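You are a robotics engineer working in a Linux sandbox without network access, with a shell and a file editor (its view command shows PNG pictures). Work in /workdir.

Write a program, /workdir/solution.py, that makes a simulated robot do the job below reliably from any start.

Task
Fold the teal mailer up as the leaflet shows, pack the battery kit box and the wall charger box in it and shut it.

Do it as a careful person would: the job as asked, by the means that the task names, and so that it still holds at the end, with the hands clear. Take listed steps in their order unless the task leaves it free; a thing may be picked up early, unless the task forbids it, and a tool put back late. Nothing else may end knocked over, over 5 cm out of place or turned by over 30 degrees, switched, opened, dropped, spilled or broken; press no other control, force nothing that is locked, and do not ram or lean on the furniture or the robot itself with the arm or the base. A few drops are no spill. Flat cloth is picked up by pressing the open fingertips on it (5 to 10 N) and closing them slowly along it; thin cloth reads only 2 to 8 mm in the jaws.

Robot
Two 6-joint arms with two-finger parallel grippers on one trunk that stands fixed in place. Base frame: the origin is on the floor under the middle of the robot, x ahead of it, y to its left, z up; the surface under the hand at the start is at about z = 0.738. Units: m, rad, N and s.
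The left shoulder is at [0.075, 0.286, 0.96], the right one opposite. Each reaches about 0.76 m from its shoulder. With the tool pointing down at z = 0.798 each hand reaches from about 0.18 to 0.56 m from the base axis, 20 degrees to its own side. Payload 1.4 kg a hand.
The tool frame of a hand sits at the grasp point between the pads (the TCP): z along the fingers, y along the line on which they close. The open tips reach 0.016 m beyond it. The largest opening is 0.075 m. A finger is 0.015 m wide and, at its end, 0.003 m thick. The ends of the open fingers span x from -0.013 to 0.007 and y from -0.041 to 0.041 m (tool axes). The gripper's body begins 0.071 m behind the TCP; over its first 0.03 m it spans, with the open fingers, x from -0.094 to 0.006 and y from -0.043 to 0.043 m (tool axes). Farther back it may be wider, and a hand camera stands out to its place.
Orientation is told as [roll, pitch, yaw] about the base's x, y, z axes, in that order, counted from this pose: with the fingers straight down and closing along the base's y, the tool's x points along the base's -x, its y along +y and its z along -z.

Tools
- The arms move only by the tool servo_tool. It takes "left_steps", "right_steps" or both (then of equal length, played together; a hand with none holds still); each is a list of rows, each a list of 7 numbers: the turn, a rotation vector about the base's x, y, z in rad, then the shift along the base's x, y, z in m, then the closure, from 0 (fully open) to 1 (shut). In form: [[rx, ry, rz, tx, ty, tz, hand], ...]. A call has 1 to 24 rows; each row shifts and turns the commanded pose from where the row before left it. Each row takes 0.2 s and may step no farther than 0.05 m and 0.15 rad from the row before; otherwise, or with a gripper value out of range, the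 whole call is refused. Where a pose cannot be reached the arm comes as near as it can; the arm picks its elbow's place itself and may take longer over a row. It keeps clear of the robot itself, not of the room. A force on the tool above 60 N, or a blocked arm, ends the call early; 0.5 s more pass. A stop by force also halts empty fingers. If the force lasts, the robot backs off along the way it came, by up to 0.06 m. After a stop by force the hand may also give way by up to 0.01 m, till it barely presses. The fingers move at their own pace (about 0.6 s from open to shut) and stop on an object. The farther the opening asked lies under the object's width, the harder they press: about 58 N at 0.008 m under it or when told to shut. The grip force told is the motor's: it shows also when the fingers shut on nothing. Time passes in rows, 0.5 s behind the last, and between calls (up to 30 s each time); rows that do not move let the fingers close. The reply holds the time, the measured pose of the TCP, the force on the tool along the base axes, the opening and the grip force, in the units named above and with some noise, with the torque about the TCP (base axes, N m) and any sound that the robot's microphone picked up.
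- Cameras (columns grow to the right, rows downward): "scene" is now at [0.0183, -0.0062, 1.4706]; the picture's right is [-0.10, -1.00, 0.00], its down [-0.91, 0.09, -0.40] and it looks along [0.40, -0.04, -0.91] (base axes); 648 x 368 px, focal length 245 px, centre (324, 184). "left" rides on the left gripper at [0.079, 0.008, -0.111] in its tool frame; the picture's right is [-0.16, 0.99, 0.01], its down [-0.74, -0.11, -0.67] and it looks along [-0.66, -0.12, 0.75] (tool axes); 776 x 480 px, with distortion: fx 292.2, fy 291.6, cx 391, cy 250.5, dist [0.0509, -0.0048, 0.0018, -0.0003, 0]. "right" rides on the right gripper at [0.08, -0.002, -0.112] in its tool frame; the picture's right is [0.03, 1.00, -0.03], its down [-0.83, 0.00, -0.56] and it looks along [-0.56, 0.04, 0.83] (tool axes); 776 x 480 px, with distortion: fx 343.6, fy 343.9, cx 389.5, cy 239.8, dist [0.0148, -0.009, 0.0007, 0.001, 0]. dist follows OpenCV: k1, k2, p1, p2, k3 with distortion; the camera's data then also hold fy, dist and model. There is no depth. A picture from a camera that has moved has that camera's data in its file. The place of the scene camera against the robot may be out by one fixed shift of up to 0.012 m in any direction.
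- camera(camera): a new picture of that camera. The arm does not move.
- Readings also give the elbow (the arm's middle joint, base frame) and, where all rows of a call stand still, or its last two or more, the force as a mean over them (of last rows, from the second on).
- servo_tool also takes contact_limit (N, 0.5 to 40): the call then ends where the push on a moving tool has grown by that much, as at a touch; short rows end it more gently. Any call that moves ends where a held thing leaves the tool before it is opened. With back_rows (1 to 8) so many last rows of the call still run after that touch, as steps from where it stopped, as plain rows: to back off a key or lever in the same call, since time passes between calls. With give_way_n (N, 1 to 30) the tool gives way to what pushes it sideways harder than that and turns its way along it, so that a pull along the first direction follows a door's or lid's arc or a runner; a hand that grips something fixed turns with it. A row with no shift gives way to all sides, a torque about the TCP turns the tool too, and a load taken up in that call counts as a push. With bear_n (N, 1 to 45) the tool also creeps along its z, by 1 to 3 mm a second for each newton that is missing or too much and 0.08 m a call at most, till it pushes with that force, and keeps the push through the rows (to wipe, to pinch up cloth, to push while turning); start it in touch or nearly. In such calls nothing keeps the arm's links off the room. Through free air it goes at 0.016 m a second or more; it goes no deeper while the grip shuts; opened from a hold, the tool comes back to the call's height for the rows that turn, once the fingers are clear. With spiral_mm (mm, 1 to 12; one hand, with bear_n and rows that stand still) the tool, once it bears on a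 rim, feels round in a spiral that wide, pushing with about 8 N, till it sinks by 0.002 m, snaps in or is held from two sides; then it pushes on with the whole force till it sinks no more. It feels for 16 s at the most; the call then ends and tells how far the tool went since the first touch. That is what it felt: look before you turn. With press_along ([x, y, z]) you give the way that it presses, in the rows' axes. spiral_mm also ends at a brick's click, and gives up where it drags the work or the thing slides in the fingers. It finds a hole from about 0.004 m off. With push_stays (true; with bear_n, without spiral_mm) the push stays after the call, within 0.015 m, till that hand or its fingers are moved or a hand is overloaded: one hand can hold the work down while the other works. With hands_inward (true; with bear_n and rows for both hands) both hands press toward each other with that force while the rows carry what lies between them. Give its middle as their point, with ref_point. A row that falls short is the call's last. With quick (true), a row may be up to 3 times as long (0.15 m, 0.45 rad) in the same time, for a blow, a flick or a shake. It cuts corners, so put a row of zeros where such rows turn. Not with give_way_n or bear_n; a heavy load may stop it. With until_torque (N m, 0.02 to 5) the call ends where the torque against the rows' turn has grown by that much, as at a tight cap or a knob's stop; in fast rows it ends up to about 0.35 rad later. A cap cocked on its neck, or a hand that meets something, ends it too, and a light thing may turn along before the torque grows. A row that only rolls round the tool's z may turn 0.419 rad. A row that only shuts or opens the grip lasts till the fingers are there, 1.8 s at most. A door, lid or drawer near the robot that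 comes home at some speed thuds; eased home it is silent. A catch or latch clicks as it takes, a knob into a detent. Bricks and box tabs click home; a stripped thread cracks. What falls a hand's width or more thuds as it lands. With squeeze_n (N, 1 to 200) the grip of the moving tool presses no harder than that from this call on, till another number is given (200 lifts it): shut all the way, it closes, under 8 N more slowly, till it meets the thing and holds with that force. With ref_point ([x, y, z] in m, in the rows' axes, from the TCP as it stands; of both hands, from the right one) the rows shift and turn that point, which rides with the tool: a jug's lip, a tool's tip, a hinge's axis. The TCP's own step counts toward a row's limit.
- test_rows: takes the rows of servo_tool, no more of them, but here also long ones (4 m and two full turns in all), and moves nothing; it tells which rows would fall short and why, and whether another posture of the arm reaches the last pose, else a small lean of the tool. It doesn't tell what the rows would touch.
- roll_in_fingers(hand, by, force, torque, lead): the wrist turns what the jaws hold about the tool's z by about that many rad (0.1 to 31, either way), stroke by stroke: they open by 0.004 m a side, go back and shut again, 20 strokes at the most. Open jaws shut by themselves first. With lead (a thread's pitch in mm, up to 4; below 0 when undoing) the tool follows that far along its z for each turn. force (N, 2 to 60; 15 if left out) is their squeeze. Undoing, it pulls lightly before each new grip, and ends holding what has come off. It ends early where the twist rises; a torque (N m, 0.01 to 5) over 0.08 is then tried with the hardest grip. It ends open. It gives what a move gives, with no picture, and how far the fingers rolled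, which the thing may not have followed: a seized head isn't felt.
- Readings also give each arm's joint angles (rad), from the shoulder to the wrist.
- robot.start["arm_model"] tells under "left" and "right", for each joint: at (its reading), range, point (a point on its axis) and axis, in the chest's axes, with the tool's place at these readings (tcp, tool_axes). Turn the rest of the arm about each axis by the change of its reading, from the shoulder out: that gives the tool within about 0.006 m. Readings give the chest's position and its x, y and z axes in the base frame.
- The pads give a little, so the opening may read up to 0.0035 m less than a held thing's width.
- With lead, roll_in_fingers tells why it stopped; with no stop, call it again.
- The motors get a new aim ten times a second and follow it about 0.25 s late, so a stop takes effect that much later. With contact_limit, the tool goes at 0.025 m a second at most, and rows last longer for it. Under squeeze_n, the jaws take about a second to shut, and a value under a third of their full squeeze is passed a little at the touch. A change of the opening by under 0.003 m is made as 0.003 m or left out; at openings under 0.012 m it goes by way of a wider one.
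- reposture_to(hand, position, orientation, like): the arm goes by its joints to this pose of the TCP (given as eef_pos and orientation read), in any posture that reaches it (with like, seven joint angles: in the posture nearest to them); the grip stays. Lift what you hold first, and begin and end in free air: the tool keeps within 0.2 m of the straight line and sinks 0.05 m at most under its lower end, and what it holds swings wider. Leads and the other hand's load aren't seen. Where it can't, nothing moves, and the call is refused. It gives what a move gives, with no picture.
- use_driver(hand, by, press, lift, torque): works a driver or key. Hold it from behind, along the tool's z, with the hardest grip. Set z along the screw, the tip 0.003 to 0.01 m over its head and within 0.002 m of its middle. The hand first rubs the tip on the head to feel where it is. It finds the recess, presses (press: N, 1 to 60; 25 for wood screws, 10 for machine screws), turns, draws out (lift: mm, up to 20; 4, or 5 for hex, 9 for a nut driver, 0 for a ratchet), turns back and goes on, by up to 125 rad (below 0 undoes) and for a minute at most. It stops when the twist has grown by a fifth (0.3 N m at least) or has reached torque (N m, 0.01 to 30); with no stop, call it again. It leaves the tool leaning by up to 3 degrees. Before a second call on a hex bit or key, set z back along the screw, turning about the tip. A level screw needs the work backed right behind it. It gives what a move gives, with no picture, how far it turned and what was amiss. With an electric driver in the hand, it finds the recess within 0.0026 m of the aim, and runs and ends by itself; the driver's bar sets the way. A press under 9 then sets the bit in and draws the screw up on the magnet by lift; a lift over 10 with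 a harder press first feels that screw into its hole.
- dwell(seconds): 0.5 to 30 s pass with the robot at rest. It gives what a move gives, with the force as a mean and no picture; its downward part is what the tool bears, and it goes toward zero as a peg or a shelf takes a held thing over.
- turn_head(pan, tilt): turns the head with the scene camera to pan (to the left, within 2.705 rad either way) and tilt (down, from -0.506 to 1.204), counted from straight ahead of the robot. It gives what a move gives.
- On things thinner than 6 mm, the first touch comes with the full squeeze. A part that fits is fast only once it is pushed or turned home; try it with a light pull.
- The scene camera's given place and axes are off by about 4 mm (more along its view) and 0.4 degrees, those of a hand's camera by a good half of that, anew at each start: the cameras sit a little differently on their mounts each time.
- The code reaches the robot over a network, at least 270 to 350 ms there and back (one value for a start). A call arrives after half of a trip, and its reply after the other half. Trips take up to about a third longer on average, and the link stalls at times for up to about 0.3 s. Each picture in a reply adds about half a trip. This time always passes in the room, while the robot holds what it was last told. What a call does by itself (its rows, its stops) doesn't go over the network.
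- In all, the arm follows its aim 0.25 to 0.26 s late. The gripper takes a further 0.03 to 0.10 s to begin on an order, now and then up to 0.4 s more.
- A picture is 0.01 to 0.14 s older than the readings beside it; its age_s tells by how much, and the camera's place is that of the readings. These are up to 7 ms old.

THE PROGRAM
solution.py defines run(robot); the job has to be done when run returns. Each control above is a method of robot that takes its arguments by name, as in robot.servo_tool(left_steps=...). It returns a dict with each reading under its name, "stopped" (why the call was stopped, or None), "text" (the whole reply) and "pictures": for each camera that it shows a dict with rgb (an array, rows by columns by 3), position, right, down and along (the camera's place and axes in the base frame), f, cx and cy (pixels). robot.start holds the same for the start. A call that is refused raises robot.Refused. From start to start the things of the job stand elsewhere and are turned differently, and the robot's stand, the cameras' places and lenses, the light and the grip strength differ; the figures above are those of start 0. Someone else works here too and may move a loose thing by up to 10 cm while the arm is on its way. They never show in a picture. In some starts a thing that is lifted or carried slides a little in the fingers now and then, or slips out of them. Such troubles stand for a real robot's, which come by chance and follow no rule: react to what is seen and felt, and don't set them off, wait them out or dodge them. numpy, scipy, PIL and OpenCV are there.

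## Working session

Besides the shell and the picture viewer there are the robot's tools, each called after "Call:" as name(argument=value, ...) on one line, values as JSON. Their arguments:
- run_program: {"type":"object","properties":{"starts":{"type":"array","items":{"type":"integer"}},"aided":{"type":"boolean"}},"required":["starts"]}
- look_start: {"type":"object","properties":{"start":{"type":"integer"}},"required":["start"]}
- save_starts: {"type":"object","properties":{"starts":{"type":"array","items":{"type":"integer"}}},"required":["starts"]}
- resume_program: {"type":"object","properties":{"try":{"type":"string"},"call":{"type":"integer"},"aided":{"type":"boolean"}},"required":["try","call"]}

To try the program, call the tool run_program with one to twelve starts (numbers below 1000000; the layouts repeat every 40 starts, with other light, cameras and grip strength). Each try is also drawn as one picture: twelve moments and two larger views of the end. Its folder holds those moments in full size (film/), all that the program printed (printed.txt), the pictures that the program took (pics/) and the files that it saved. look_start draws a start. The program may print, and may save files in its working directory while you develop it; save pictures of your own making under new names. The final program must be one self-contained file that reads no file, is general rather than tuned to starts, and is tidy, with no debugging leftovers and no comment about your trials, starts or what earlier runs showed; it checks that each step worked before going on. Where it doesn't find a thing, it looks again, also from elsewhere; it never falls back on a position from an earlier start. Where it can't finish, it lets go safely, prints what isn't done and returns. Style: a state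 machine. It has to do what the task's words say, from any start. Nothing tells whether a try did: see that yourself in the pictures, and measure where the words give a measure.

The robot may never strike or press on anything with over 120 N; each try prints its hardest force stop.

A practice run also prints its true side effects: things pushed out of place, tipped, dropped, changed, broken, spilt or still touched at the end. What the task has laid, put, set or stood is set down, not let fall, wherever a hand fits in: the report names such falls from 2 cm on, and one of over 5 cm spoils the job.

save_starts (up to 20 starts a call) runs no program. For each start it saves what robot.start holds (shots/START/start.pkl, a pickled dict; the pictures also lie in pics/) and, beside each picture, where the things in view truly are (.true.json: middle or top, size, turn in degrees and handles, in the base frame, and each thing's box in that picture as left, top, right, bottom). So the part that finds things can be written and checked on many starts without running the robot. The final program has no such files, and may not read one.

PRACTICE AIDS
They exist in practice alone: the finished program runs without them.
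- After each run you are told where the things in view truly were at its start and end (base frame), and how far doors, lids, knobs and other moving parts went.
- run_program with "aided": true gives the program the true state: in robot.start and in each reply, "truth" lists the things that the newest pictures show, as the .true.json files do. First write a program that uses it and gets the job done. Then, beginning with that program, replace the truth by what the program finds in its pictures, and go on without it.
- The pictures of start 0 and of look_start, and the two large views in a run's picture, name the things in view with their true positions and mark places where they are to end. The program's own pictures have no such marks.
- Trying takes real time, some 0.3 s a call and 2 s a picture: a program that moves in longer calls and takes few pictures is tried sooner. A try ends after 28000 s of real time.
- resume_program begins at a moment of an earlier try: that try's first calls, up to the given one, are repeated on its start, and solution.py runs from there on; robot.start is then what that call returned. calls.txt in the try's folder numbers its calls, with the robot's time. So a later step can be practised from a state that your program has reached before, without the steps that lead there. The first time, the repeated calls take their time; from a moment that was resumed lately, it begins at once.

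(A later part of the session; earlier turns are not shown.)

```bash
cd /workdir; sed -n 1480,1950p solution.py
```

```text
    """Press a panel onto the table; a base that is tipped up is led down."""
    def stop(now):
        tips = tips_at(m, hand, now.point(panel, x, SIDE[hand] * y), *turn)
        return Stop(against(now, panel, 1, tips, opening), opening, mailer=now, touch=(panel, "table"), speed=0.05)

    tilts = [m.tilt] if panel == "back" else np.linspace(0, m.tilt, int(1.8 + m.tilt / 15))[::-1]
    down = [stop(m.lying(tilt)) for tilt in tilts]
    return [down[0].shifted(0.035 * EZ), *down, replace(down[-1], force=-force * EZ)]


def hold_back(m, pick, hand, aside=(60, 40)):
    return hold_down(m.tipped(m.angles["back"]), hand, "back", pick(106, 8), pick(*aside),
                     (pick(90, 40), pick(-15, 35), pick(5, 25)), force=28)


def hold_back_middle(m, pick, hand):
    return hold_back(m, pick, hand, (35, 55))


def hold_base(m, pick, hand):
    return hold_down(m, hand, "base", pick(5, 20), pick(0, 60), (pick(60, 60), pick(25, 20), pick(-20, 25)))


def hold_inside(m, pick, hand):
    return hold_down(m, hand, "base", pick(-12, 25), pick(35, 30), (pick(45, 60), pick(26, 20), pick(12, 30)))


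def hold_side(m, pick, hand):
    return hold_down(m, hand, hand + " inner", pick(0, 15), pick(200, 10), (pick(85, 30), pick(35, 12), 0), WIDE, 31)


def hold_corner(diagonal, m, pick, hand):
    """Set the fingertips on the table in the corner between an ear and a side wall; two opposite corners cage the blank."""
    heading, tilt = pick(30, 110), pick(5, 22)

    def stop(room, height=0.0, **changes):
        point = m.point("base", diagonal * SIDE[hand] * (67 + room), SIDE[hand] * (166 + room), height - 1.5 + 0.1 * abs(tilt))
        return Stop(tips_at(m, hand, point, heading, tilt, 0), mailer=m, touch=(*side_parts(hand), "table"), speed=0.05, **changes)

    return [stop(15, 40), stop(15, 12, exact=True), stop(15, force=-2 * EZ), stop(5, force=-2.5 * EZ)]


def hold_front(m, pick, hand):
    """Pinch the front wall from above. As the pads set it more upright, the base slides back under them."""
    y, tilt, upright = SIDE[hand] * pick(45, 20), pick(15, 30), pick(max(m.angles["front"], 62), 24)

    def stop(angle, x, opening, **changes):
        now = m.bent({"front": angle})
        now = Mailer(pose((m.point("front", -128, y) - now.point("front", x, y)) * [1, 1, 0]) @ m.place, now.angles)
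        tips = tips_at(m, hand, now.point("front", x, y), 90, tilt, upright + m.tilt - 90) @ pose(0.009 * EZ)
        return Stop(tips, opening, mailer=now, touch=("front",), speed=0.06, **changes)

    around, height = stop(m.angles["front"], -128, 50), 69 * np.sin(m.angles["front"] * DEG) + 5
    return [*(around.shifted(-back * around.pose[:3, 2]) for back in (0.055, 0.028, 0)),
            stop(upright, max(-128, -66.4 - height / np.sin(upright * DEG)), 0, pause=2)]


def drag(hold, way, pick, hand):
    """Slide the mailer through a list of its poses."""
    *down, held = hold(way[0], pick, hand)
    held.force = np.multiply(held.force, not held.clasp)
    moves = [now.place @ inv(way[0].place) for now in way]
    spots = [apply(move, held.pose[:3, 3]) for move in moves]
    pulls = [held.force - 0.6 * held.force[2] * unit(b - a) for a, b in zip(spots, spots[1:])]

    def moved(stop, move, **changes):
        return replace(stop, pose=move @ stop.pose, mailer=Mailer(move @ stop.mailer.place, stop.mailer.angles), pause=0, **changes)

    return [*down, held, *(moved(held, move, force=pull) for move, pull in zip(moves[1:], pulls)),
            *(moved(stop, moves[-1]) for stop in (held, *down[::-1]))]


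def lift_edge(bend, panel, edge, hinge, heading, finger, resistance, hard, goal, pick, hand):
    """Press one pad against the edge of a lying panel and lift it by friction, so that its crease keeps an angle.

    Only the very end of the pad gets hold, and only if it stands nearly upright and its lower corner leads."""
    m, tilt = bend(0), pick(11, 12)
    axle = m.point("base", *hinge, -1)
    span = m.point(panel, *edge, -1) - axle
    radius, out = np.linalg.norm(span), unit(span)

    def stop(angle, inward=0.0, upward=0.0, opening=59.0, speed=0.05, **changes):
        ray, lift = (np.cos(a * DEG) * out + np.sin(a * DEG) * EZ for a in (angle, angle + 90))
        tips = tips_at(m, hand, axle + radius * ray + 0.1 * tilt * MM * EZ, heading, tilt, 5 * finger, 29.5 * finger)
        return Stop(tips, opening, upward * lift - inward * ray, bend(angle), (panel, "front", "base", "table"),
                    speed=speed, **changes)

    down, rest = stop(0, opening=WIDE), kept(goal - 4)
    return [down.shifted(0.03 * EZ), down.shifted(0.01 * EZ, exact=True), down.shifted(0.001 * EZ), stop(0, 0, -2),
            stop(0, hard, -3, pause=1), stop(0.2 / radius, hard, 1, speed=0.02),
            stop(0.7 / radius, hard, 0.6 * resistance, speed=0.03, then="check_hold"),
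            *(stop(angle, hard, resistance) for angle in np.linspace(1.3 / radius, goal, 3)),
            stop((goal + rest) / 2, 0.4 * hard, 0.4 * resistance), stop(rest), stop(rest).shifted(0.012 * out),
            stop(rest).shifted(0.02 * out + 0.03 * EZ)]


def lift_ear(m, pick, hand):
    """Leave a front ear slightly bent, so that the pad gets a deeper hold at its root."""
    ear, x, side = hand + " front ear", pick(-94, 12), SIDE[hand]
    return lift_edge(lambda a: m.bent({ear: a}), ear, (x, side * 166.4), (x, side * 105), -14, 1, 1, 6, 55, pick, hand)


def lift_front(m, pick, hand):
    y = SIDE[hand] * pick(40, 45)
    return lift_edge(m.tipped, "front", (-135.5, y), (66.4, y), pick(109, 7), -1, 2, 7, 35, pick, hand)


def lift_corner(m, pick, hand):
    """Lift the front wall by the root of a bent ear."""
    y = SIDE[hand] * 118
    return lift_edge(m.tipped, hand + " front ear", (-132, y), (66.4, y), pick(109, 7), -1, 2, 7, 35, pick, hand)


def raise_front(m, pick, hand):
    """Swing the base up about the back wall's crease; then pinch the front wall and keep it upright while the base comes down."""
    y, swing, tilt, rolls = SIDE[hand] * pick(55, 28), pick(74, 8), pick(15, 25), (pick(-20, 16), pick(-15, 25))
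    start = m.angles["back"]

    def stop(now, lean, opening=0.0, aside=0.0, **changes):
        tips = tips_at(m, hand, now.point("front", -135.5, y), 90, tilt, lean, aside) @ pose(0.016 * EZ)
        tips[2, 3] = max(tips[2, 3], m.hinge[2] + 0.005)
        return Stop(tips, opening, mailer=now, touch=("front", "table"), speed=0.06, **changes)

    def pushed(angle, lift=0.0):
        now = m.tipped(angle).bent({"front": m.angles["front"] + 3.5 * lift})
        force = now.vector("base", lift / np.tan((angle + 15) * DEG), 0, lift)
        return stop(now, np.interp(angle, [25, 70], rolls), 46, -24, force=force)

    def pinched(back, front, tipped=None, **changes):
        now = m.bent({"back": back, "front": front}).lying(back if tipped is None else tipped)
        return stop(now, now.tilt + front - 90, held=tipped is None, **changes)

    before, back = pushed(start).shifted(-0.012 * m.level[:, 0]), kept(swing)
    sprung = stop(m.bent({"back": back, "front": kept(95)}).lying(), -12, 44, held=False)
    return [before.shifted(0.035 * EZ), replace(before, then="steady"), pushed(start),
            *(pushed(angle, np.interp(angle, [start, bend_for(start)], [0.7, 1.9])) for angle in np.linspace(start + 4, swing, 6)),
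            pushed(64, 1.4), pinched(62, 5, pause=2, then="check_pinch"), pinched(50, 35), pinched(back + 5, 55),
            pinched(back, 75, 17), pinched(back, 95, 0, force=-2 * EZ), sprung, sprung.shifted(0.07 * EZ)]


def push_over(m, crease, panel, knots, goal, moment, hand, leave, flex={}, rest=None, firm=180):
    """Lead a panel round a crease to the goal with shut fingers, and let it spring back.

    Each knot gives an angle, the spot on the panel and the hand's turn there. The hand comes and goes by the
    shift leave, in the panel's axes. Other creases flex meanwhile by the angles given. From the angle firm on,
    the push is fitted to the card's stiffness at each stop."""
    start = m.angles[crease]
    rest = rest or max(start, kept(goal))
    angles, *columns = np.array(knots, float).T

    def stop(angle, load=0.0):
        now = m.bent({crease: angle} | {name: m.angles[name] + by(angle) * load for name, by in flex.items()})
        x, y, *turn = (np.interp(angle, angles, column) for column in columns)
        y *= SIDE[hand]
        tips = against(now, panel, -1, tips_at(m, hand, now.point(panel, x, y), *turn),
                       also=[name for name in flex if PANELS[name].parent == panel])
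        lever = (np.r_[x, y, 0] * MM - PANELS[crease].crease) @ PANELS[crease].out
        return Stop(tips, 0, now.vector(panel, 0, 0, load * moment / lever), now, (panel, *flex),
                    exact=angle == goal or (load == 1 and angle > firm))

    def off(at):
        near = at.shifted(at.mailer.vector(panel, 0, 0, -0.008))
        return [near, near.shifted(at.mailer.vector(panel, leave[0], SIDE[hand] * leave[1], -leave[2]) * MM, touch=())]

    there = [stop(angle, np.interp(angle, [start, bend_for(start) + 1, bend_for(start) + 12], [0, 0.4, 1]))
             for angle in (*np.linspace(start, goal - 8, 4 + int((goal - start) / 30)), goal)]
    back = [stop(angle) for angle in np.linspace(goal, rest - 8, 4)[1:]]
    away = off(back[-1])
    away[-1].mailer = m.bent({crease: rest})
    return off(there[0])[::-1] + there + back + away


def crease_front(m, pick, hand, goal=150):
    y, heading, tilt = pick(-85, 10), pick(90, 30), pick(38, 18)
    knots = (45, -120, y, heading, tilt, pick(-23, 20)), (150, -114, y, heading, tilt, pick(-20, 15))
    return push_over(m, "front", "front", knots, goal, 0.28, hand, (-35, 0, 0), firm=95)


def stand_front(m, pick, hand):
    spot = -118, pick(-20, 30), pick(90, 30), pick(20, 20), pick(-22, 20)
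    return push_over(m, "front", "front", [(0, *spot)], 95, 0.08, hand, (-35, 0, 0), rest=87)


def raise_back(m, pick, hand):
    knots = ((20, pick(203, 20), pick(134, 5), pick(3, 30), pick(22, 25), pick(62, 12)),
             (80, pick(182, 10), pick(116, 12), pick(10, 30), pick(8, 25), pick(68, 15)))
    return push_over(m, "back", hand + " wing", knots, 100, 0.35, hand, (0, 60, 0),
                     {"lid": lambda a: 6, hand + " wing": lambda a: 6})


def crease_back(m, pick, hand, goal=150):
    """Push on the wing at first, where there is room, and in the end on the wall itself, so that the lid stays straight."""
    first = pick(186, 6), pick(120, 6)
    knots = ((44, *first, pick(12, 30), pick(18, 25), pick(66, 12)), (85, *first, pick(18, 30), pick(12, 25), pick(62, 20)),
             (128, pick(132, 2), pick(82, 4), pick(15, 40), pick(0, 25), pick(40, 25)))
    return push_over(m, "back", "lid", knots, goal, 0.36, hand, (0, 60, np.clip(m.angles["back"] - 38, 0, 20)),
                     {"lid": lambda a: 4, hand + " wing": lambda a: 2, hand + " back ear": lambda a: 0})


def stand_back(m, pick, hand):
    spot = pick(195, 25), pick(125, 12), pick(12, 30), pick(10, 25), pick(62, 20)
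    return push_over(m, "back", hand + " wing", [(0, *spot)], 93, 0.1, hand, (0, 60, 18),
                     {"lid": lambda a: 2, hand + " wing": lambda a: 2}, 87)


def twist_front_ear(m, pick, hand, goal=158):
    """Take the ear from above and turn it in; the hand keeps the limp wall in place."""
    ear, tilt, first = hand + " front ear", pick(0, 15), max(m.angles[hand + " front ear"], pick(15, 15))

    def stop(angle, opening, wall=84.0, facing=None, **changes):
        now = m.bent({ear: angle, "front": wall})
        turn = rotv((wall - 90) * DEG * EY) @ attitude(SIDE[hand] * (90 - (facing or angle)), tilt)
        tips = pose(now.point(ear, -111, SIDE[hand] * 146), m.level @ turn)
        return Stop(tips, opening, mailer=now, touch=(ear, "front"), **changes)

    around, sprung = stop(m.angles[ear], 40, m.angles["front"], first), stop(92, 36)
    return [around.shifted(0.035 * EZ, exact=True), around, replace(around, opening=0, pause=2),
            *(stop(angle, 0) for angle in np.linspace(first, goal, 7)[:-1]), stop(goal, 0, pause=4),
            stop(125, 0), stop(92, 0), sprung, sprung.shifted(0.035 * EZ, mailer=m.bent({ear: kept(goal)}))]


def crease_back_ear(m, pick, hand, goal=155):
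    """The hand keeps outside the wing until it is in front of it. The limp wall is first drawn upright and then pushed back.

    The push begins low on the ear, or else the wall comes so far that the ear's corner jams on the side wall."""
    turns = (0, 86, -2, 8, 62), (45, 88, -15, 17, 62), (70, 98, -15, 38, 45), (92, 109, -15, 47, 17), (150, 109, 52, 27, -42)
    knots = [(angle, x, 152, pick(heading, 25), pick(tilt, 10), pick(roll, 12)) for angle, x, heading, tilt, roll in turns]
    return push_over(m, hand + " back ear", hand + " back ear", knots, goal, 0.04, hand, (pick(15, 20), 28, 0),
                     {"back": lambda a: np.interp(a, [60, 90, 150], [88, 82, 68]) - m.angles["back"]})


def lift_side(m, pick, hand):
    outer, top, inner = side_parts(hand)[:3]
    x, side = pick(0, 8), SIDE[hand]
    return lift_edge(lambda a: m.bent({outer: 0, top: 0.4 * a, inner: 0.6 * a}), inner, (x, side * 250), (x, side * 181),
                     -14, 1, 2.8, 8.4, 54, pick, hand)


def pull_side(m, pick, hand):
    """Take an inner wall that stands up by itself and draw the outer wall off the table with it."""
    outer, top, inner = side_parts(hand)[:3]
    up, crest, over = (m.angles[name] for name in (outer, top, inner))
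    return twist(m, hand, inner, (pick(0, 25), 232), m.bent({outer: 0, top: 0, inner: 90}), (0, pick(20, 25), 0),
                 [{outer: angle, top: share * crest, inner: share * over}
                  for angle, share in ((up, 1), (45, 0.5), (65, 0.25), (86, 0), (65, 0.2), (45, 0.4))])


def side_parts(side):
    return [f"{side} {name}" for name in ("outer", "top", "inner", "front ear", "back ear")]


def latch(m, hand, x, tilt):
    """Squeeze the doubled wall shut; then one fingertip keeps its foot in place while the palm presses the tabs home."""
    def stop(z, opening, force=0.0, roll=0.0, **changes):
        tips = tips_at(m, hand, m.point("base", x, SIDE[hand] * (105 - 0.5 * roll), z), 0, tilt, roll)
        return Stop(tips, opening, force * m.vector("base", 0.15, 0, -1), m, (*side_parts(hand), "base", "table", "front"),
                    side_parts(hand), speed=0.05, at=(0.008, 0, -0.087), **changes)

    return [stop(12, 20, 3), stop(12, 0, 3, pause=3, then="ratchet"), stop(13, 12.5, pause=2), stop(7, 12.5, 3, -5),
            stop(6, 12.5, 40, -5, pause=4, then="press_home"), stop(13, 16), stop(14, 44), stop(95, 44)]


def fold_side(m, pick, hand):
    """Crease the outer wall with shut fingers near its top and let it spring back, so that the fingers are free to open.

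    Then one finger rolls the inner wall over while the other backs the outer."""
    outer, top, inner = side_parts(hand)[:3]
    side, x, first, last, lean = SIDE[hand], pick(12, 8), pick(18, 25), pick(34, 2), pick(55, 8)
    touch = (outer, top, inner, hand + " front ear", hand + " back ear", "table")

    def shape(up, over):
        return m.bent({outer: up, top: (crest := np.interp(over, [0, 45, 90, 145, 180], [0, 20, 55, 78, 85])), inner: over - crest})

    def pushed(up, over, y, force, opening=0.0, roll=lean, **changes):
        now = shape(up, over)
        tips = tips_at(m, hand, now.point(inner, x, side * y), 0, np.interp(up, [0, 90], [first, last]), roll, -opening / 2)
        tips = against(now, inner, -1, tips, opening)
        tips[2, 3] = max(tips[2, 3], m.place[2, 3] + 0.002)
        return Stop(tips, opening, now.vector(inner, 0, 0, force), now, touch, speed=0.06, **changes)

    def pinched(over, back, front, up=90, **changes):
        now = shape(up, over)
        a, b = now.point(outer, x, side * back, np.interp(over, [115, 145], [-4.5, -1.5])), now.point(inner, x, side * front, -1.5)
        tips = tips_at(m, hand, (a + b) / 2, 0, last, np.arcsin(unit(b - a)[2]) / DEG)
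        return Stop(tips, np.linalg.norm(b - a) / MM, -3 * EZ, now, touch, speed=0.05, **changes)

    def rolling(up, over):
        return [pushed(up, over, 227, 0, 70, 50), pushed((up + 87) / 2, over + 12, 227, 1.2, 70, 50),
                pushed(87, max(62, over + 15), 227, 2, 70, 48, then="check_hold"), pushed(89, max(80, over + 18), 227, 2, 70, 42)]

    up, over = m.angles[outer], m.angles[top] + m.angles[inner]
    if over > 85:
        around = pinched(over, 140, 225, up)
        around.force, around.opening = (0, 0, 0), min(around.opening + 10, WIDE)
        begin = [around.shifted(-back * around.pose[:3, 2], exact=back == 0.015) for back in (0.05, 0.015, 0)]
        begin.append(pinched(max(over - 10, 95), 138, 227, (up + 86) / 2))
    elif up >= 32:
        begin = rolling(up, over)
        begin[:0] = [begin[0].shifted(m.vector(inner, 0, 0, -back), exact=back < 0.02) for back in (0.035, 0.012)]
    else:
        under = pushed(up, over, 238, 0)
        under.pose[2, 3] = max(m.place[2, 3] + 0.0015, under.pose[2, 3] - 0.01)
        before = under.shifted(m.vector("base", 0, side * 0.026, 0))
        begin = [before.shifted(0.03 * EZ), before.shifted(0.011 * EZ, exact=True), replace(before, then="skim"), under,
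                 pushed(0, 44, 228, 1), pushed(0, 56, 201, 2), *(pushed(angle, 52, 201, 2.5) for angle in (20, 42, 64)),
                 pushed(84, 49, 202, 2.5, 0, 50), pushed(62, 42, 202, 1), pushed(38, 33, 204, 0), *rolling(40, 34)]
    return [*begin, pinched(105, 135, 230, 86), pinched(125, 131, 235, 86), pinched(140, 127, 240, 88),
            pinched(150, 123, 244, pause=1), *latch(shape(90, 180), hand, x, last)]


def hold_wall(m, pick, hand):
    """Pinch the finished side wall and press it onto the table."""
    tips = tips_at(m, hand, m.point("base", pick(-30, 18), SIDE[hand] * 105, pick(44, 10)), 0, pick(33, 22), 0)
    around = Stop(tips, 32, mailer=m, touch=side_parts(hand))
    shut = replace(around, opening=4, clasp=around.touch)
    return [around.shifted(0.05 * EZ), around, shut, replace(shut, force=-12 * EZ)]


def lean_lid(m, pick, hand):
    """Push back a lid that hangs over the box."""
    x, y, turn = pick(240, 15), SIDE[hand] * pick(60, 30), (pick(90, 40), pick(30, 25), pick(-35, 20))

    def stop(lid, force=0.0):
        now = m.bent({"lid": lid})
        tips = against(now, "lid", 1, tips_at(m, hand, now.point("lid", x, y), *turn), also=["flap"])
        return Stop(tips, 0, now.vector("lid", 0, 0, -force), now, ("lid", "flap"))

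    first, last, off = stop(m.angles["lid"]), stop(-5), m.vector("base", -0.02, 0, 0)
    return [first.shifted(off), first, stop(-8, 1), stop(-20, 2), last, last.shifted(off)]


def twist(m, hand, panel, spot, upright, turn, states):
    """Pinch a panel at a spot, lead it through the states and let go. The turn is the hand's in the upright state."""
    spot = spot[0], SIDE[hand] * spot[1]
    hold = inv(upright.frames[panel]) @ tips_at(m, hand, upright.point(panel, *spot), *turn)
    shut = [Stop(now.frames[panel] @ hold, 0, mailer=now, touch=(panel,)) for now in map(m.bent, states)]
    around = shut[0].shifted(m.point(panel, *spot) - shut[0].pose[:3, 3], opening=40, mailer=m)
    end = replace(shut[-1], opening=36)
    farthest = max(shut, key=lambda stop: stop.mailer.angles[panel])
    farthest.pause = 4
    return [around.shifted(-0.035 * around.pose[:3, 2], exact=True), around, replace(around, opening=0, pause=2), *shut,
            end, end.shifted(-0.035 * end.pose[:3, 2])]


def twist_wing(m, pick, hand):
    wing, lid = hand + " wing", pick(3, 8)
    return twist(m, hand, wing, (pick(222, 10), 138), m.bent({wing: 0, "lid": 90 - m.angles["back"]}),
                 (90, pick(50, 20), 0), [{wing: angle, "lid": lid} for angle in (pick(20, 12), 45, 70, 90, 108, 80, 55)])


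def twist_flap(m, pick, hand, goal=138):
    """Turn the flap as far as the wrist goes; from there the upper fingertip alone pushes it on."""
    lean, y = pick(-12, 10), pick(42, 28)
    states = (3, pick(22, 10)), (0, 45), (lean / 2, 65), (lean, 85), (lean, 100)
    *turned, last = twist(m, hand, "flap", (309, y), m.bent({"flap": 0, "lid": 90 - m.angles["back"]}),
                          (90, pick(22, 35), 0), [{"lid": lid, "flap": flap} for lid, flap in states])[:-2]

    def pushed(angle, force, opening=40, lid=lean, **changes):
        now = m.bent({"lid": lid, "flap": angle})
        tips = pose(now.point("flap", 309, SIDE[hand] * y, -1.5), last.pose[:3, :3]) @ pose([0, SIDE[hand] * -opening / 2 * MM, 0])
        return Stop(against(now, "flap", -1, tips, opening, finger=SIDE[hand]), opening, now.vector("flap", 0.3 * force, 0, force),
                    now, ("flap",), speed=0.05, **changes)

    sprung = pushed(kept(goal), 0, lid=2)
    return [*turned, replace(last, pause=0), pushed(102, 4, 16), pushed(108, 4), pushed(goal - 14, 4.5),
            pushed(goal, 5, then="press_lightly"), pushed(105, 1, lid=lean / 2), sprung, sprung.shifted(-0.045 * last.pose[:3, 2])]


def lead_wings(m, pick, hand):
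    """Together with the other hand: press the wings in and bring the lid down till they are between the side walls."""
    wing, inboard, tilts = hand + " wing", pick(62, 12), (pick(15, 30), pick(35, 30))

    def stop(lid, angle, inward=3.0, down=3.0):
        now = m.bent({"lid": lid, "left wing": angle, "right wing": angle})
        spot = wing, 233, np.interp(lid, [55, 74], [130, 110])
        return astride(now, hand, ("lid", 254, inboard), spot, np.interp(lid, [0, 60], tilts),
                       force=now.vector(wing, 0, 0, inward) - down * EZ, touch=(wing, "flap", "lid"))

    lid, away = m.angles["lid"], m.vector("base", 0, SIDE[hand], 1)
    first, last = stop(lid, m.angles[wing], 0, 0), stop(62, 89, 0, 0)
    return [first.shifted(0.025 * away), first.shifted(0.008 * away, exact=True), first, stop(lid + 3, 80, 1.5, 0.5),
            stop(lid + 8, 102, 3, 2), stop(22, 102), stop(36, 102), stop(55, 100), stop(74, 93, 1, 2.5), last,
            last.shifted(0.03 * away)]


def hold_rim(m, pick, hand):
    """Press on the top of the side wall, next to the wing."""
    tips = tips_at(m, hand, m.point("base", pick(15, 15), SIDE[hand] * 102.5, 72), pick(0, 30), pick(20, 25), pick(38, 12))
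    down = Stop(tips, mailer=m, touch=(*side_parts(hand), hand + " wing", "lid"), speed=0.05)
    return [down.shifted(m.vector("base", 0, SIDE[hand] * 0.025, 0.025)),
            down.shifted(m.vector("base", 0, SIDE[hand] * 0.002, 0.008), exact=True), down, replace(down, force=-16 * EZ)]


def tuck_flap(m, pick, hand):
    """One finger bends the flap in while the other brings the lid down and presses it shut."""
    y, tilt, shut = pick(10, 35), pick(25, 25), 180 - m.angles["back"]

    def stop(above, flap, inward=0.0, down=0.0, **changes):
        return astride(m.bent({"lid": shut - above, "flap": flap}), hand, ("flap", 308, y), ("lid", 238, y), tilt,
                       force=m.vector("base", inward, 0, -down), **changes)

    def pressed(above, force=0.0, **changes):
        now = m.bent({"lid": shut - above, "flap": 95})
        tips = tips_at(m, hand, now.point("lid", 238, SIDE[hand] * y, -1.5), 90, tilt, -8 - above, 27)
        return Stop(against(now, "lid", -1, tips, 54, finger=SIDE[hand]), 54, -force * EZ, now, ("lid", "flap", "front"),
                    speed=0.05, trimmed=False, **changes)

    # Only friction holds the lid down, and it may spring up meanwhile.
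    above, flap = min(shut - m.angles["lid"], 43), m.angles["flap"]
    sprung, last = stop(60, flap), pressed(0)
    return [sprung.shifted(0.025 * EZ), sprung, stop(above + 3, flap, then="steady"), stop(above, flap + 3, 0, 1),
            stop(41, 100, 2, 2), stop(39, 119, 4, 3, then="steady"), stop(31, 119, 4, 3.5, then="steady"),
            stop(22, 117, 4, 3.5), pressed(14, 4), pressed(7, 6),
            pressed(0, 12, pause=3), last, last.shifted(0.04 * EZ)]


def press_lid(m, pick, hand):
    """Press a lid whose flap is in the box all the way down."""
    y, turn, shut = SIDE[hand] * pick(0, 30), (pick(70, 50), pick(20, 25), pick(-8, 20)), 183 - m.angles["back"]

    def stop(lid, force=0.0, **changes):
        now = m.bent({"lid": lid, "flap": 88 + 0.6 * (shut - lid)})
        tips = against(now, "lid", -1, tips_at(m, hand, now.point("lid", 245, y), *turn))
        return Stop(tips, 0, -force * EZ, now, ("lid", "flap", "front"), speed=0.05, **changes)

    first, last = stop(m.angles["lid"]), stop(shut)
    return [first.shifted(0.04 * EZ), first.shifted(0.015 * EZ, exact=True), first, stop(shut, 4), stop(shut, 12, pause=5),
            last, last.shifted(0.05 * EZ)]


def lift_lid(m, pick, hand, goal=38):
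    """Raise the lid again with one finger under the edge of its flap."""
    y, tilt, roll = SIDE[hand] * pick(25, 35), pick(22, 25), pick(-45, 10)

    def stop(lid, under, force=0.0, **changes):
        now = m.bent({"lid": lid})
        tips = tips_at(m, hand, now.point("flap", 327, y, 1.5), 90, tilt, roll, -WIDE / 2) @ pose(under * MM * EZ)
        return Stop(tips, WIDE, force * EZ, now, ("flap",), speed=0.05, **changes)

    lid, below = m.angles["lid"], m.vector("base", -0.008, 0, -0.008)
    return [stop(lid, -30).shifted(below), stop(lid, -8, exact=True).shifted(below), stop(lid, 18).shifted(below),
            *(stop(angle, 18, 1.5) for angle in np.linspace(lid, goal, 4)), stop(goal, -25)]


def crease_flap(m, pick, hand, goal=142):
    """Crease the flap of a half-shut lid. Its edge is pushed towards the hinge, since a push on its face only lowers the lid."""
    y, tilt, first = SIDE[hand] * pick(0, 40), pick(15, 25), pick(5, 10)

    def stop(lid, flap, force=0.0, **changes):
        now = m.bent({"lid": lid, "flap": flap})
        edge, depth = now.point("flap", 327, y), np.interp(flap, [110, goal], [26, 17])
        tips = tips_at(m, hand, edge, 90, tilt, np.interp(lid + flap, [120, 176], [first, -28]), 0.45 * depth) @ pose(depth * MM * EZ)
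        return Stop(tips, 0, force * unit(now.point("lid", 136, y) - edge), now, ("flap", "lid"), speed=0.05, **changes)

    flap, off = m.angles["flap"], m.vector("base", -0.015, 0, 0)
    before, after = stop(m.angles["lid"], flap), stop(42, kept(goal) - 15)
    return [before.shifted(off + 0.05 * EZ), before.shifted(off, exact=True), before,
            *(stop(40, angle, np.interp(angle, [flap, 110], [1, 4.5]), exact=angle == goal)
              for angle in np.linspace(flap + 20, goal, 6)),
            stop(40, 110, 1), after, after.shifted(off), after.shifted(off + 0.05 * EZ)]


def shift_carton(m, goal, packing, carton, pick, hand):
    """Go down beside a box, and later down to its goal. The hand heads along their x; to pack, it leans back from the lid."""
    slant = np.interp(np.linalg.norm(carton.place[:2, 3] - SHOULDER[hand]), [0.48, 0.57], [15, 40])
    tilt = pick(33, 7) if packing else pick(slant, 40)
    entry = m.vector("base", -0.007, 0, 0.09) if m.contains(goal[:3, 3]) else 0.035 * EZ
    low = max(0.005 + 0.005 * np.sin(abs(tilt) * DEG), carton.size[2] - 0.017)
    hold = pose([0.006 * np.tan(tilt * DEG) - 0.003, 0, low], attitude(0, tilt))
    around = Stop(carton.place @ hold, WIDE, mailer=m, touch=(carton.name, "table"), speed=0.06)
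    there = replace(around, pose=goal @ hold, opening=carton.size[1] / MM + 8, touch=(*CARTONS, *NAMES, "table"))
```

```bash
cd /workdir; sed -n 1950,2400p solution.py
```

```text
    there = replace(around, pose=goal @ hold, opening=carton.size[1] / MM + 8, touch=(*CARTONS, *NAMES, "table"))
    return [around.shifted(0.05 * EZ), around.shifted(0.032 * EZ, exact=True), replace(around, exact=True),
            there.shifted(entry), there]


def nudge_carton(m, goal, carton, pick, hand):
    """With shut fingers, push a box that lies too near the robot's deck for a grip away from it."""
    way = unit(goal[:3, 3] - carton.place[:3, 3])
    behind = 0.008 * EZ - way / (2 * np.abs(way @ carton.place[:3, :3]) / (carton.size + 0.016)).max()
    turn = attitude(-SIDE[hand] * pick(80, 60), pick(15, 30), -SIDE[hand] * pick(25, 25))
    first, last = (Stop(pose(place[:3, 3] + behind, turn), mailer=m, touch=(carton.name, "table"), speed=0.05)
                   for place in (pose(-0.008 * way) @ carton.place, goal))
    return [first.shifted(0.06 * EZ + 0.02 * way), first.shifted(0.028 * EZ, exact=True), first, last,
            last.shifted(-0.006 * way), last.shifted(0.06 * EZ)]


def draw_carton(m, goal, carton, pick, hand):
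    """Hook both fingertips over the far edge of a box that lies too far off for a grip, and draw it nearer."""
    far = far_side(carton, hand)
    hold = pose(carton.size * (far / 2 + EZ), attitude(np.arctan2(far[1], far[0]) / DEG, pick(32, 20))) @ pose([-0.006, 0, 0.011])
    opening, beyond = 0.5 * (carton.size[1::-1] @ np.abs(far[:2])) / MM, pose(0.007 * far)

    def stop(u, off=np.eye(4), force=(0, 0, 0)):
        return Stop(blend(carton.place, goal, u) @ off @ hold, opening, force, m, (carton.name, "table"), speed=0.05)

    first, last, pull = stop(0, beyond), stop(1, beyond), unit(goal[:3, 3] - carton.place[:3, 3]) - EZ
    return [first.shifted(0.045 * EZ), first.shifted(0.02 * EZ, exact=True), replace(first, then="steady"),
            *(stop(u, force=pull) for u in (0, 0.5, 1)), last, last.shifted(0.045 * EZ)]


# ---------------------------------------------------------------- where things should lie

WORK_PLACE = np.array([0.425, 0.07, 0.0])
FLAT_PLACE = np.array([0.402, 0.11, 4 * DEG])
WORK_LEEWAY = np.array([0.012, 0.07, 5 * DEG])


def laid_out(points, spots):
    """The points, given in a thing's own frame, for each of its spots (x, y, heading)."""
    x, y, heading = np.asarray(spots).T[..., None]
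    u, v, z = np.asarray(points).T
    return np.stack(np.broadcast_arrays(x + u * np.cos(heading) - v * np.sin(heading),
                                        y + u * np.sin(heading) + v * np.cos(heading), z), -1)


def spot_of(thing):
    return np.r_[thing.place[:2, 3], thing.heading]


def all_spots(xs, ys, headings):
    return np.stack(np.meshgrid(xs, ys, np.multiply(headings, DEG)), -1).reshape(-1, 3)


def outline_points(m):
    panel, point = (column[(EDGES[3] > 0) & EDGES[4]][::3] for column in EDGES[:2])
    return np.einsum("nij,nj->ni", m.stack[panel, :3, :3], point) + m.stack[panel, :3, 3]


def awkwardness(m, table, spots):
    """How badly the mailer would lie at each spot for the next folds."""
    def lack(points, wanted):
        return np.maximum(wanted - table.gaps(laid_out(points, spots)).min(1), 0)

    cost = (((spots - (FLAT_PLACE if m.flat else WORK_PLACE)) / WORK_LEEWAY) ** 2).sum(1)
    if m.flat:
        # The front edge needs room for the hand and gives no hold where it is flush with the table's rim.
        # Nothing may swing up under the robot's deck.
        edge = laid_out([(-0.135, 0.05, 0), (-0.135, -0.05, 0)], spots)
        rim = sample(table.rim, on_grid(edge))
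        room = np.minimum(edge[..., 0].max(1) - 0.212, np.maximum(rim - 0.032, np.minimum(-rim, -0.005)).min(1))
        room = np.minimum(room, laid_out(outline_points(Mailer(np.eye(4))), spots)[..., 0].min(1) - DECK[1, 0] - 0.008)
        cost = np.sqrt(cost) + (np.maximum(-room, 0) / 0.004) ** 2 + (np.maximum(np.abs(spots[:, 1]) - 0.22, 0) / 0.02) ** 2
    elif all(map(m.latched, HANDS)):
        # Either hand has to reach all of the inside.
        cost += (np.maximum(np.abs(spots[:, 1]) - 0.075, 0) / 0.012) ** 2
    else:
        beside = [(u, side * v, table.z + z) for side in (1, -1) for u in (-0.02, 0.05) for v, z in ((0.28, 0), (0.33, 0.005))]
        cost += np.minimum(lack(beside, 0) / 0.005, 2) ** 2
    corners = laid_out([(u, v, 0) for u, v in ((-0.05, 0.1), (-0.05, -0.1), (0, 0.15), (0, -0.15))], spots)
    overhang = np.maximum(-sample(table.rim, on_grid(corners)).min(1), 0)
    across = laid_out([(0, v, 0) for v in np.arange(-0.25, 0.25, 0.01)], spots)
    uneven = sample(table.plain, on_grid(across)).min(1) < 0.005
    snags = sum(weight * np.exp(-(((spots - snag) / [0.025, 0.04, 0.15]) ** 2).sum(1)) for snag, weight in table.snags[m.flat].items())
    return cost + (lack(outline_points(m.at(0, 0, 0)), table.margin) / 0.004) ** 2 + (overhang / 0.005) ** 2 + uneven + snags


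def best_spot(m, table):
    spots = all_spots(np.arange(0.305, 0.45, 0.01), np.arange(-0.2, 0.3, 0.015), range(-48, 49, 4))
    return spots[awkwardness(m, table, spots).argmin()]


def sliding_way(m, table, goal):
    """Poses of the mailer from here to the goal, drawn back towards the robot where it would meet something."""
    start, points = spot_of(m), outline_points(m.at(0, 0, 0))
    way = [m]
    for spot in np.linspace(start, goal, 3 + int(np.linalg.norm((goal - start) * [1, 1, 0.25]) / 0.05))[1:-1]:
        nearer = spot - np.outer(np.arange(0, 0.06, 0.005), EX)
        room = np.minimum(table.gaps(laid_out(points, nearer)).min(1), table.margin)
        way.append(m.at(*nearer[(room + 0.2 * nearer[:, 0]).argmax()]))
    return way + [m.at(*goal)]


def working_zone(m, table, spot):
    """For each cell, how far it lies outside the room that the mailer and the hands will need."""
    way = sliding_way(m, table, spot)
    raised = way[-1].bent({wall: max(m.angles[wall], 42) for wall in ("front", "back")})
    way += sliding_way(raised, table, best_spot(raised, table))
    beside = [way[-1].point("base", x, side * y) for x, y in ((-170, 200), (-70, 390), (100, 390), (300, 260)) for side in (1, -1)]
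    return distance_to(np.any([hull(beside)] + [hull(outline_points(now)) for now in way], 0)) - 0.01


def footprint(carton, margin=0.0):
    return [(x * carton.size[0], y * (carton.size[1] + 2 * margin), 0) for x in (-0.5, 0, 0.5) for y in (-0.5, 0, 0.5)]


def taken(mailer, cartons):
    """For each cell, how far it lies from the mailer and the boxes."""
    return distance_to(np.any([hull(apply(mailer.frames[name], PANELS[name].corners)) for name in NAMES]
                              + [hull(apply(carton.place, footprint(carton))) for carton in cartons], 0))


def crowding(carton, spots, distance, margin=0.0):
    """How far a box at each spot would reach into what a map of distances stands for."""
    return np.maximum(-sample(distance, on_grid(laid_out(footprint(carton, margin), spots))).min(1), 0)


def stretch(hand, spots):
    """How far a box at each spot lies beyond where the hand grips it with ease."""
    x, y = (spots[:, :2] - SHOULDER[hand]).T
    return np.hypot(x, y) - 0.46 - 0.1 * np.cos(spots[:, 2] - np.arctan2(y, x)) ** 2


def parking_spots(carton, hand, table, zone, others):
    """Places for a box outside the working zone, the best first."""
    spots = all_spots(np.arange(0.22, 0.62, 0.02), SIDE[hand] * np.arange(-0.1, 0.7, 0.02), range(-90, 91, 30))
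    x, y = (spots[:, :2] - SHOULDER[hand]).T
    room = np.minimum(table.plain - 0.003, others - 0.02)
    cost = (crowding(carton, spots, zone) / 0.01 + crowding(carton, spots, room, 0.015) / 0.002
            + np.maximum(stretch(hand, spots), 0) / 0.01 + np.abs(np.hypot(x, y) - 0.36) / 0.1
            + np.linalg.norm(spots[:, :2] - WORK_PLACE[:2], axis=1) / 0.15 + np.maximum(0.3 - spots[:, 0], 0) / 0.04)
    chosen = []
    for _ in range(25):
        chosen.append(spots[cost.argmin()])
        cost[np.abs((spots - chosen[-1]) * [1, 1, 0.1]).max(1) < 0.045] = np.inf
    return [flat_pose(x, y, table.z, heading) for x, y, heading in chosen]


def far_side(carton, hand):
    """The one of a box's four sides that faces away from the arm, in its own axes."""
    return max((EX, -EX, EY, -EY), key=lambda side: (carton.place[:2, :3] @ side) @ unit(carton.place[:2, 3] - SHOULDER[hand])
               + 0.25 * abs(side[1]))


def nearer_spot(carton, hand, table, others):
    """A place that a box can be drawn to by its far side, and where it can be gripped."""
    moves = all_spots(np.arange(-0.2, 0.05, 0.01), np.arange(-0.2, 0.21, 0.01), range(-45, 46, 15))
    length, start, room = np.hypot(*moves.T[:2]), spot_of(carton), np.minimum(table.plain, others - 0.008)
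    askew = 1 + dot(laid_out([far_side(carton, hand)], np.outer(start[2] + moves[:, 2] / 2, EZ))[:, 0, :2], unit(moves[:, :2]))
    cost = (np.maximum(stretch(hand, start + moves), 0) / 0.01 + length / 0.1 + np.abs(moves[:, 2]) * 0.3 / (length + 0.01)
            + sum(crowding(carton, start + u * moves, room) for u in (0.2, 0.4, 0.6, 0.8, 1)) / 0.008 + 10 * (length < 0.03)
            + (askew / 0.08) ** 2)
    x, y, heading = start + moves[cost.argmin()]
    return flat_pose(x, y, table.z, heading)


# ---------------------------------------------------------------- looking and handling

TABLE_ABOUT = 0.738


class Cramped(Trouble):
    """There is no room for a motion."""


class Moved(Trouble):
    """A thing no longer lies where it was seen."""


def hidden_creases(m):
    """The creases that can hardly be seen under a side wall that is rolled over, or that the latched sides hold fast."""
    fast = ["front", "back", "left outer", "right outer"] if all(map(m.latched, HANDS)) else []
    return fast + [name for side in HANDS if m.angles[side + " outer"] > 30 for name in side_parts(side)[1 if m.rolled(side) else 3:]]


def doubts(m, changed=()):
    """How far the mailer may be off from what is known of it."""
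    fast = [name for side in HANDS if m.latched(side) for name in (side + " outer", "front", "back")]
    fast += ["lid"] if m.angles["lid"] > 25 else []
    creases = [0.5 if name in hidden_creases(m) else 12 if name in changed else 1.5 if name in fast else 6 if m.angles[name] > 6 else 2
               for name in NAMES[1:]]
    return spread(0.008, 0.05, creases, tilt=0.1 if 3 < m.angles["back"] < 35 else 0.002)


def track_mailer(views, states):
    """Fit the mailer to pictures after a step that was to lead it through these states, and may have stopped short."""
    changed = [name for name in NAMES[1:] if np.ptp([state.angles[name] for state in states]) > 4]

    def best(guesses, *others):
        return max([*others, *(Sighting(views, guess, doubts(guess, changed)) for guess in guesses)],
                   key=lambda seen: (max(seen.mailer.angles.values()) < 140, seen.score))

    def differ(a, b):
        return np.abs(a.stack - b.stack)[:, :3, :3].max() > 0.25 or np.abs(a.place - b.place)[:3, 3].max() > 0.015

    guesses = []
    for state in states[::-1]:
        rocked = [state.lying(), state.lying(state.angles["back"])] if 3 < state.angles["back"] < 70 else [state]
        guesses += [guess for guess in rocked if all(differ(guess, other) for other in guesses)]
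    seen = best(guesses)
    for share, turn in ((0.5, 45), (0.35, 180)):
        if seen.share() < share:
            seen = best([search_mailer(views[-1], guess, turn) for guess in {states[0], states[-1]}], seen)
    for crease in NAMES[1:]:
        shares = [seen.share(name, unseen=crease not in changed) for name in NAMES if crease in (name, PANELS[name].parent)]
        if min(shares) < 0.4 and crease not in hidden_creases(seen.mailer):
            angle = seen.best_angle(crease)
            if abs(angle - seen.mailer.angles[crease]) > 7:
                seen = best([seen.mailer.bent({crease: angle})], seen)
    if max(state.angles["lid"] for state in states) > 25:
        lid, likeness = lid_angle(seen)
        if likeness > 0.8:
            changed = ["flap"]
            return best([seen.mailer.bent({"lid": lid, "flap": flap, **wings}) for flap in (50, 70, 90, 105)
                         for wings in ({}, {side + " wing": 88 for side in HANDS})])
    return best([seen.mailer])


def pairs(m, motion, hold, hands=HANDS):
    return [{hand: partial(motion, m.lying()), OTHER[hand]: partial(hold, m)} for hand in hands]


def parts(paths, first, last):
    return {path.hand: path.stops[first:last] for path in paths}


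class Worker:
    """Keeps track of the mailer and the boxes, and carries motions out."""

    def __init__(self, robot):
        self.rig = Rig(robot)
        self.arms = self.rig.arms
        self.planner = Planner(self.arms)
        self.things = self.planner.things
        self.mailer = None
        self.table = None
        self.calibrated_at = None
        self.handling = None
        self.holder = None
        self.folder = "left"
        self.passed = []
        self.latching = set()
        self.clicked = set()
        self.filled = False
        self.leeway = 0.005

    @property
    def cartons(self):
        return [self.things[name] for name in CARTONS if name in self.things]

    def best_fit(self, choices, tries):
        """Paths for the choice of motions that fits the room best, and their lack of room."""
        fits = []
        for scatter in (0, 0.5, 0.7, 0.7)[:tries]:
            for motions in choices:
                fits.append(self.planner.fit(motions, scatter))
            paths, lack, _ = min(fits, key=lambda fit: fit[2])
            if lack < 0.004:
                break
        return paths, lack

    def plan(self, *choices, limit=0.016, tries=4):
        paths, lack = self.best_fit(choices, tries)
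        if lack > limit:
            raise Cramped("there is no room for a motion")
        return paths

    def travel(self, goals, openings=None):
        """Bring the arms to these joint angles and openings, one after the other."""
        openings = {hand: arm.opening if arm.cargo else 0.0 for hand, arm in self.arms.items()} | (openings or {})

        def go(hand, q):
            arm = self.arms[hand]
            if np.allclose(q, arm.goal_q, atol=1e-3) and arm.opening == openings[hand]:
                return True
            room = self.planner.lacks(self.planner.bodies(hand, arm.goal_q, openings[hand]), self.mailer).max() < 0.002
            for opening in dict.fromkeys([openings[hand]] * int(room) + [arm.opening]):
                route = self.planner.route(hand, q, opening, self.mailer)
                if route:
                    self.rig.open_to(hand, opening)
                    if not opening and not arm.cargo and arm.width > 0.0012:
                        raise Trouble("the fingers have caught something")
                    self.rig.swing({hand: route})
                    self.rig.open_to(hand, openings[hand])
                    return True
            return False

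        waiting = [hand for hand, q in goals.items() if not go(hand, q)]
        if waiting and (waiting[1:] or len(goals) == 1) and not np.any(self.arms[OTHER[waiting[0]]].push):
            go(OTHER[waiting[0]], self.arms[OTHER[waiting[0]]].rest)
        if not all(go(hand, goals[hand]) for hand in waiting):
            raise Trouble("an arm finds no free way")

    def approach(self, paths):
        self.travel({path.hand: path.joints[0] for path in paths}, {path.hand: path.stops[0].opening for path in paths})

    def follow(self, path, first=1, last=None, holder=None):
        """Go along a part of a path; the holding hand braces against the push. Card that proves stiff is pushed harder."""
        stops = path.stops[first:last]
        cuts = [0] + [k + 1 for k, stop in enumerate(stops[:-1]) if stop.exact or stop.then] + [len(stops)]
        for a, b in zip(cuts, cuts[1:]):
            moves, end = {path.hand: stops[a:b]}, stops[b - 1]
            if holder:
                held = holder.stops[-1]
                moves[holder.hand] = [replace(held, force=held.force - np.multiply(stop.force, [0.5, 0.5, 0]))
                                      for stop in stops[a:b]]
            self.passed += [stop.mailer for stop in stops[a:b]]
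            self.rig.move(moves)
            if end.then:
                getattr(self.rig, end.then)(path.hand, end)
            elif end.exact and np.any(end.force):
                self.rig.press_on(path.hand)
                gain = np.linalg.norm(self.arms[path.hand].push) / np.linalg.norm(end.force)
                stops = [replace(stop, force=np.multiply(stop.force, gain)) for stop in stops]
            elif end.exact:
                self.rig.arrive(path.hand)

    def hold(self, holder):
        self.approach([holder])
        self.check_stayed()
        self.follow(holder)
        self.holder = holder.hand

    def let_go(self, holder):
        self.holder = None
        self.rig.move({holder.hand: holder.stops[-2::-1]})

    def withdraw(self):
        """Let go and draw each hand back along its fingers, as far as there is room."""
        holder, self.holder = self.holder, None
        for hand in sorted(HANDS, key=lambda hand: hand == holder):
            self.rig.relax(None if hand == holder else holder)
            arm = self.arms[hand]
            ways = 0.3 * EZ - 0.8 * arm.goal[:3, 2], EZ + 0.1 * EX
            for back, way in product((0.11, 0.08, 0.05, 0.025), ways) if arm.tip[2, 3] < self.planner.table + 0.25 else ():
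                stop = Stop(pose(back * way) @ arm.goal, arm.opening)
                q, miss = arm.solve(stop.pose, arm.goal_q)
                bodies, other = self.planner.bodies(hand, q, arm.opening), self.planner.bodies(OTHER[hand])
                if max(miss - 0.01, 0.015 - deck_gap(bodies[1]), self.planner.lack_between(bodies, other)) < 0.005:
                    self.rig.move({hand: [stop]})
                    break

    def find_blank(self):
        """Find the flat blank from the head; the level that it lies on tells how the head's camera sits."""
        for pan in (0.1, 0.5, -0.3):
            self.rig.call("turn_head", pan=pan, tilt=1.05)
            view = self.rig.look("scene")
            view.cov = np.diag(np.repeat([0.002, 0.007], 3) ** 2)
            seen = Sighting([view], search_mailer(view, Mailer(pose([0.4, 0.1, TABLE_ABOUT]))), spread(0.01, 0.05, 0.1, 0.01))
            seen = Sighting([view], seen.mailer.lying(), spread(0.005, 0.02, 0.1, 0.01))
            if seen.share() > 0.55:
                self.rig.scene_fix = self.rig.scene_fix @ inv(view.pose) @ seen.cameras[0]
                view.pose = seen.cameras[0]
                self.mailer = Mailer(seen.mailer.lying().place)
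                self.planner.table = self.mailer.place[2, 3] - HALF_CARD
                return view
        raise Trouble("the flat mailer is not to be seen")

    def calibrate(self):
        """Learn each arm's errors from how the flat blank looks in its camera."""
        for hand, arm in self.arms.items():
            for figures in SURVEY:
                paths, lack, _ = self.planner.fit({hand: partial(survey, self.mailer, *figures)})
                if lack > 0.005:
                    continue
                self.approach(paths)
                seen = Sighting([self.rig.look(hand)], self.mailer, spread(1e-5, 1e-5, 0.01, 1e-5, 1e-5))
                if seen.counts[0] > 50 and seen.share() > 0.55:
                    arm.calibrate(seen.cameras[0], seen.cov[-6:, -6:])
            self.travel({hand: arm.rest})
            if len(arm.sightings) < 4:
                raise Trouble("a hand's camera does not find the mailer")
        self.calibrated_at = self.mailer.place

    def spot_cartons(self, views, sought=None):
        """Note where the boxes lie; gives the names of those that no view shows.

        Unless a box is sought, it only counts if it is seen clearly and near to where it was."""
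        missing = []
        for name in CARTONS:
            known = name != sought and self.things.get(name)
            found = [(misfit, carton) for view in views
                     for misfit, carton in search_carton(view, name, self.mailer, self.planner.table)
                     if not known or (misfit < 0.25 and np.linalg.norm(gap(known.place, carton.place)[0]) < 0.16)]
            if found:
                self.things[name] = min(found, key=lambda pair: pair[0])[1]
            else:
                missing.append(name)
        return missing

    def seek(self, name):
        """Look for a box with the hands' cameras, first where it was last seen."""
        last = [(*self.things[name].place[:2, 3], heading) for heading in (70, 10)] if name in self.things else []
        others = [(x, y, 70) for y in (-0.15, -0.4, 0.1, 0.4) for x in (0.35, 0.55)] + [(0.45, y, 10) for y in (0.62, -0.62)]
        for x, y, heading in last + others:
            hand = "right" if y < 0.15 else "left"
            with suppress(Trouble):
                self.approach(self.plan({hand: partial(look_at, self.mailer, np.array([x, y, self.planner.table]), 330, heading)}))
                if name not in self.spot_cartons([self.rig.look("scene"), self.rig.look(hand)], name):
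                    self.handling = None
                    return
        raise Trouble(f"the {name} is not to be found")

    def see(self):
        """See how the mailer and the boxes are now."""
        views = [self.rig.look(name) for name in (*HANDS, "scene")]
        seen = track_mailer(views, [*self.passed, self.mailer])
        if seen.share() < 0.35:
            raise Trouble("the mailer does not look as it should")
        m = seen.mailer.lying(seen.mailer.tilt * (seen.mailer.tilt > 2))
        self.clicked |= self.latching if self.rig.clicks else set()
        for side in filter(m.rolled, HANDS):
            m = m.bent(dict(zip(side_parts(side), [90] * 5 if side in self.clicked else [88, 50, 105, 90, 90])))
        self.clicked = set(filter(m.latched, HANDS))
        if self.clicked:
            upright = 86 + 2 * len(self.clicked)
            m = m.bent({"front": upright, "back": upright, "lid": m.angles["lid"] + m.angles["back"] - upright})
        self.mailer = Mailer(pose((self.planner.table + HALF_CARD - m.hinge[2]) * EZ) @ m.place, m.angles)
        if not self.filled:
            self.spot_cartons(views[::-1])

    def observe(self, expected=None):
        """Step back and look."""
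        self.passed.insert(0, self.mailer)
        self.mailer = expected or self.mailer
        self.approach(self.plan({hand: partial(watch, self.mailer) for hand in HANDS}, limit=0.05))
        for hand in HANDS:
            self.rig.fix_aim(hand)
        self.see()
        self.passed = []

    def check_stayed(self):
        """Make sure that nobody has moved the mailer while the arms were on their way."""
        seen = Sighting([self.rig.look("scene")], self.mailer, doubts(self.mailer))
        shift, turn = gap(self.mailer.place, seen.mailer.place)
        if len(seen.fits) > 25 and (seen.share() < 0.35 or max(np.linalg.norm(shift), abs(turn[2]) / 8) > self.leeway):
            self.leeway += 0.003
            raise Moved("the mailer has been moved")

    def begin(self, *choices):
        paths = self.plan(*choices)
        self.approach(paths[::-1])
```

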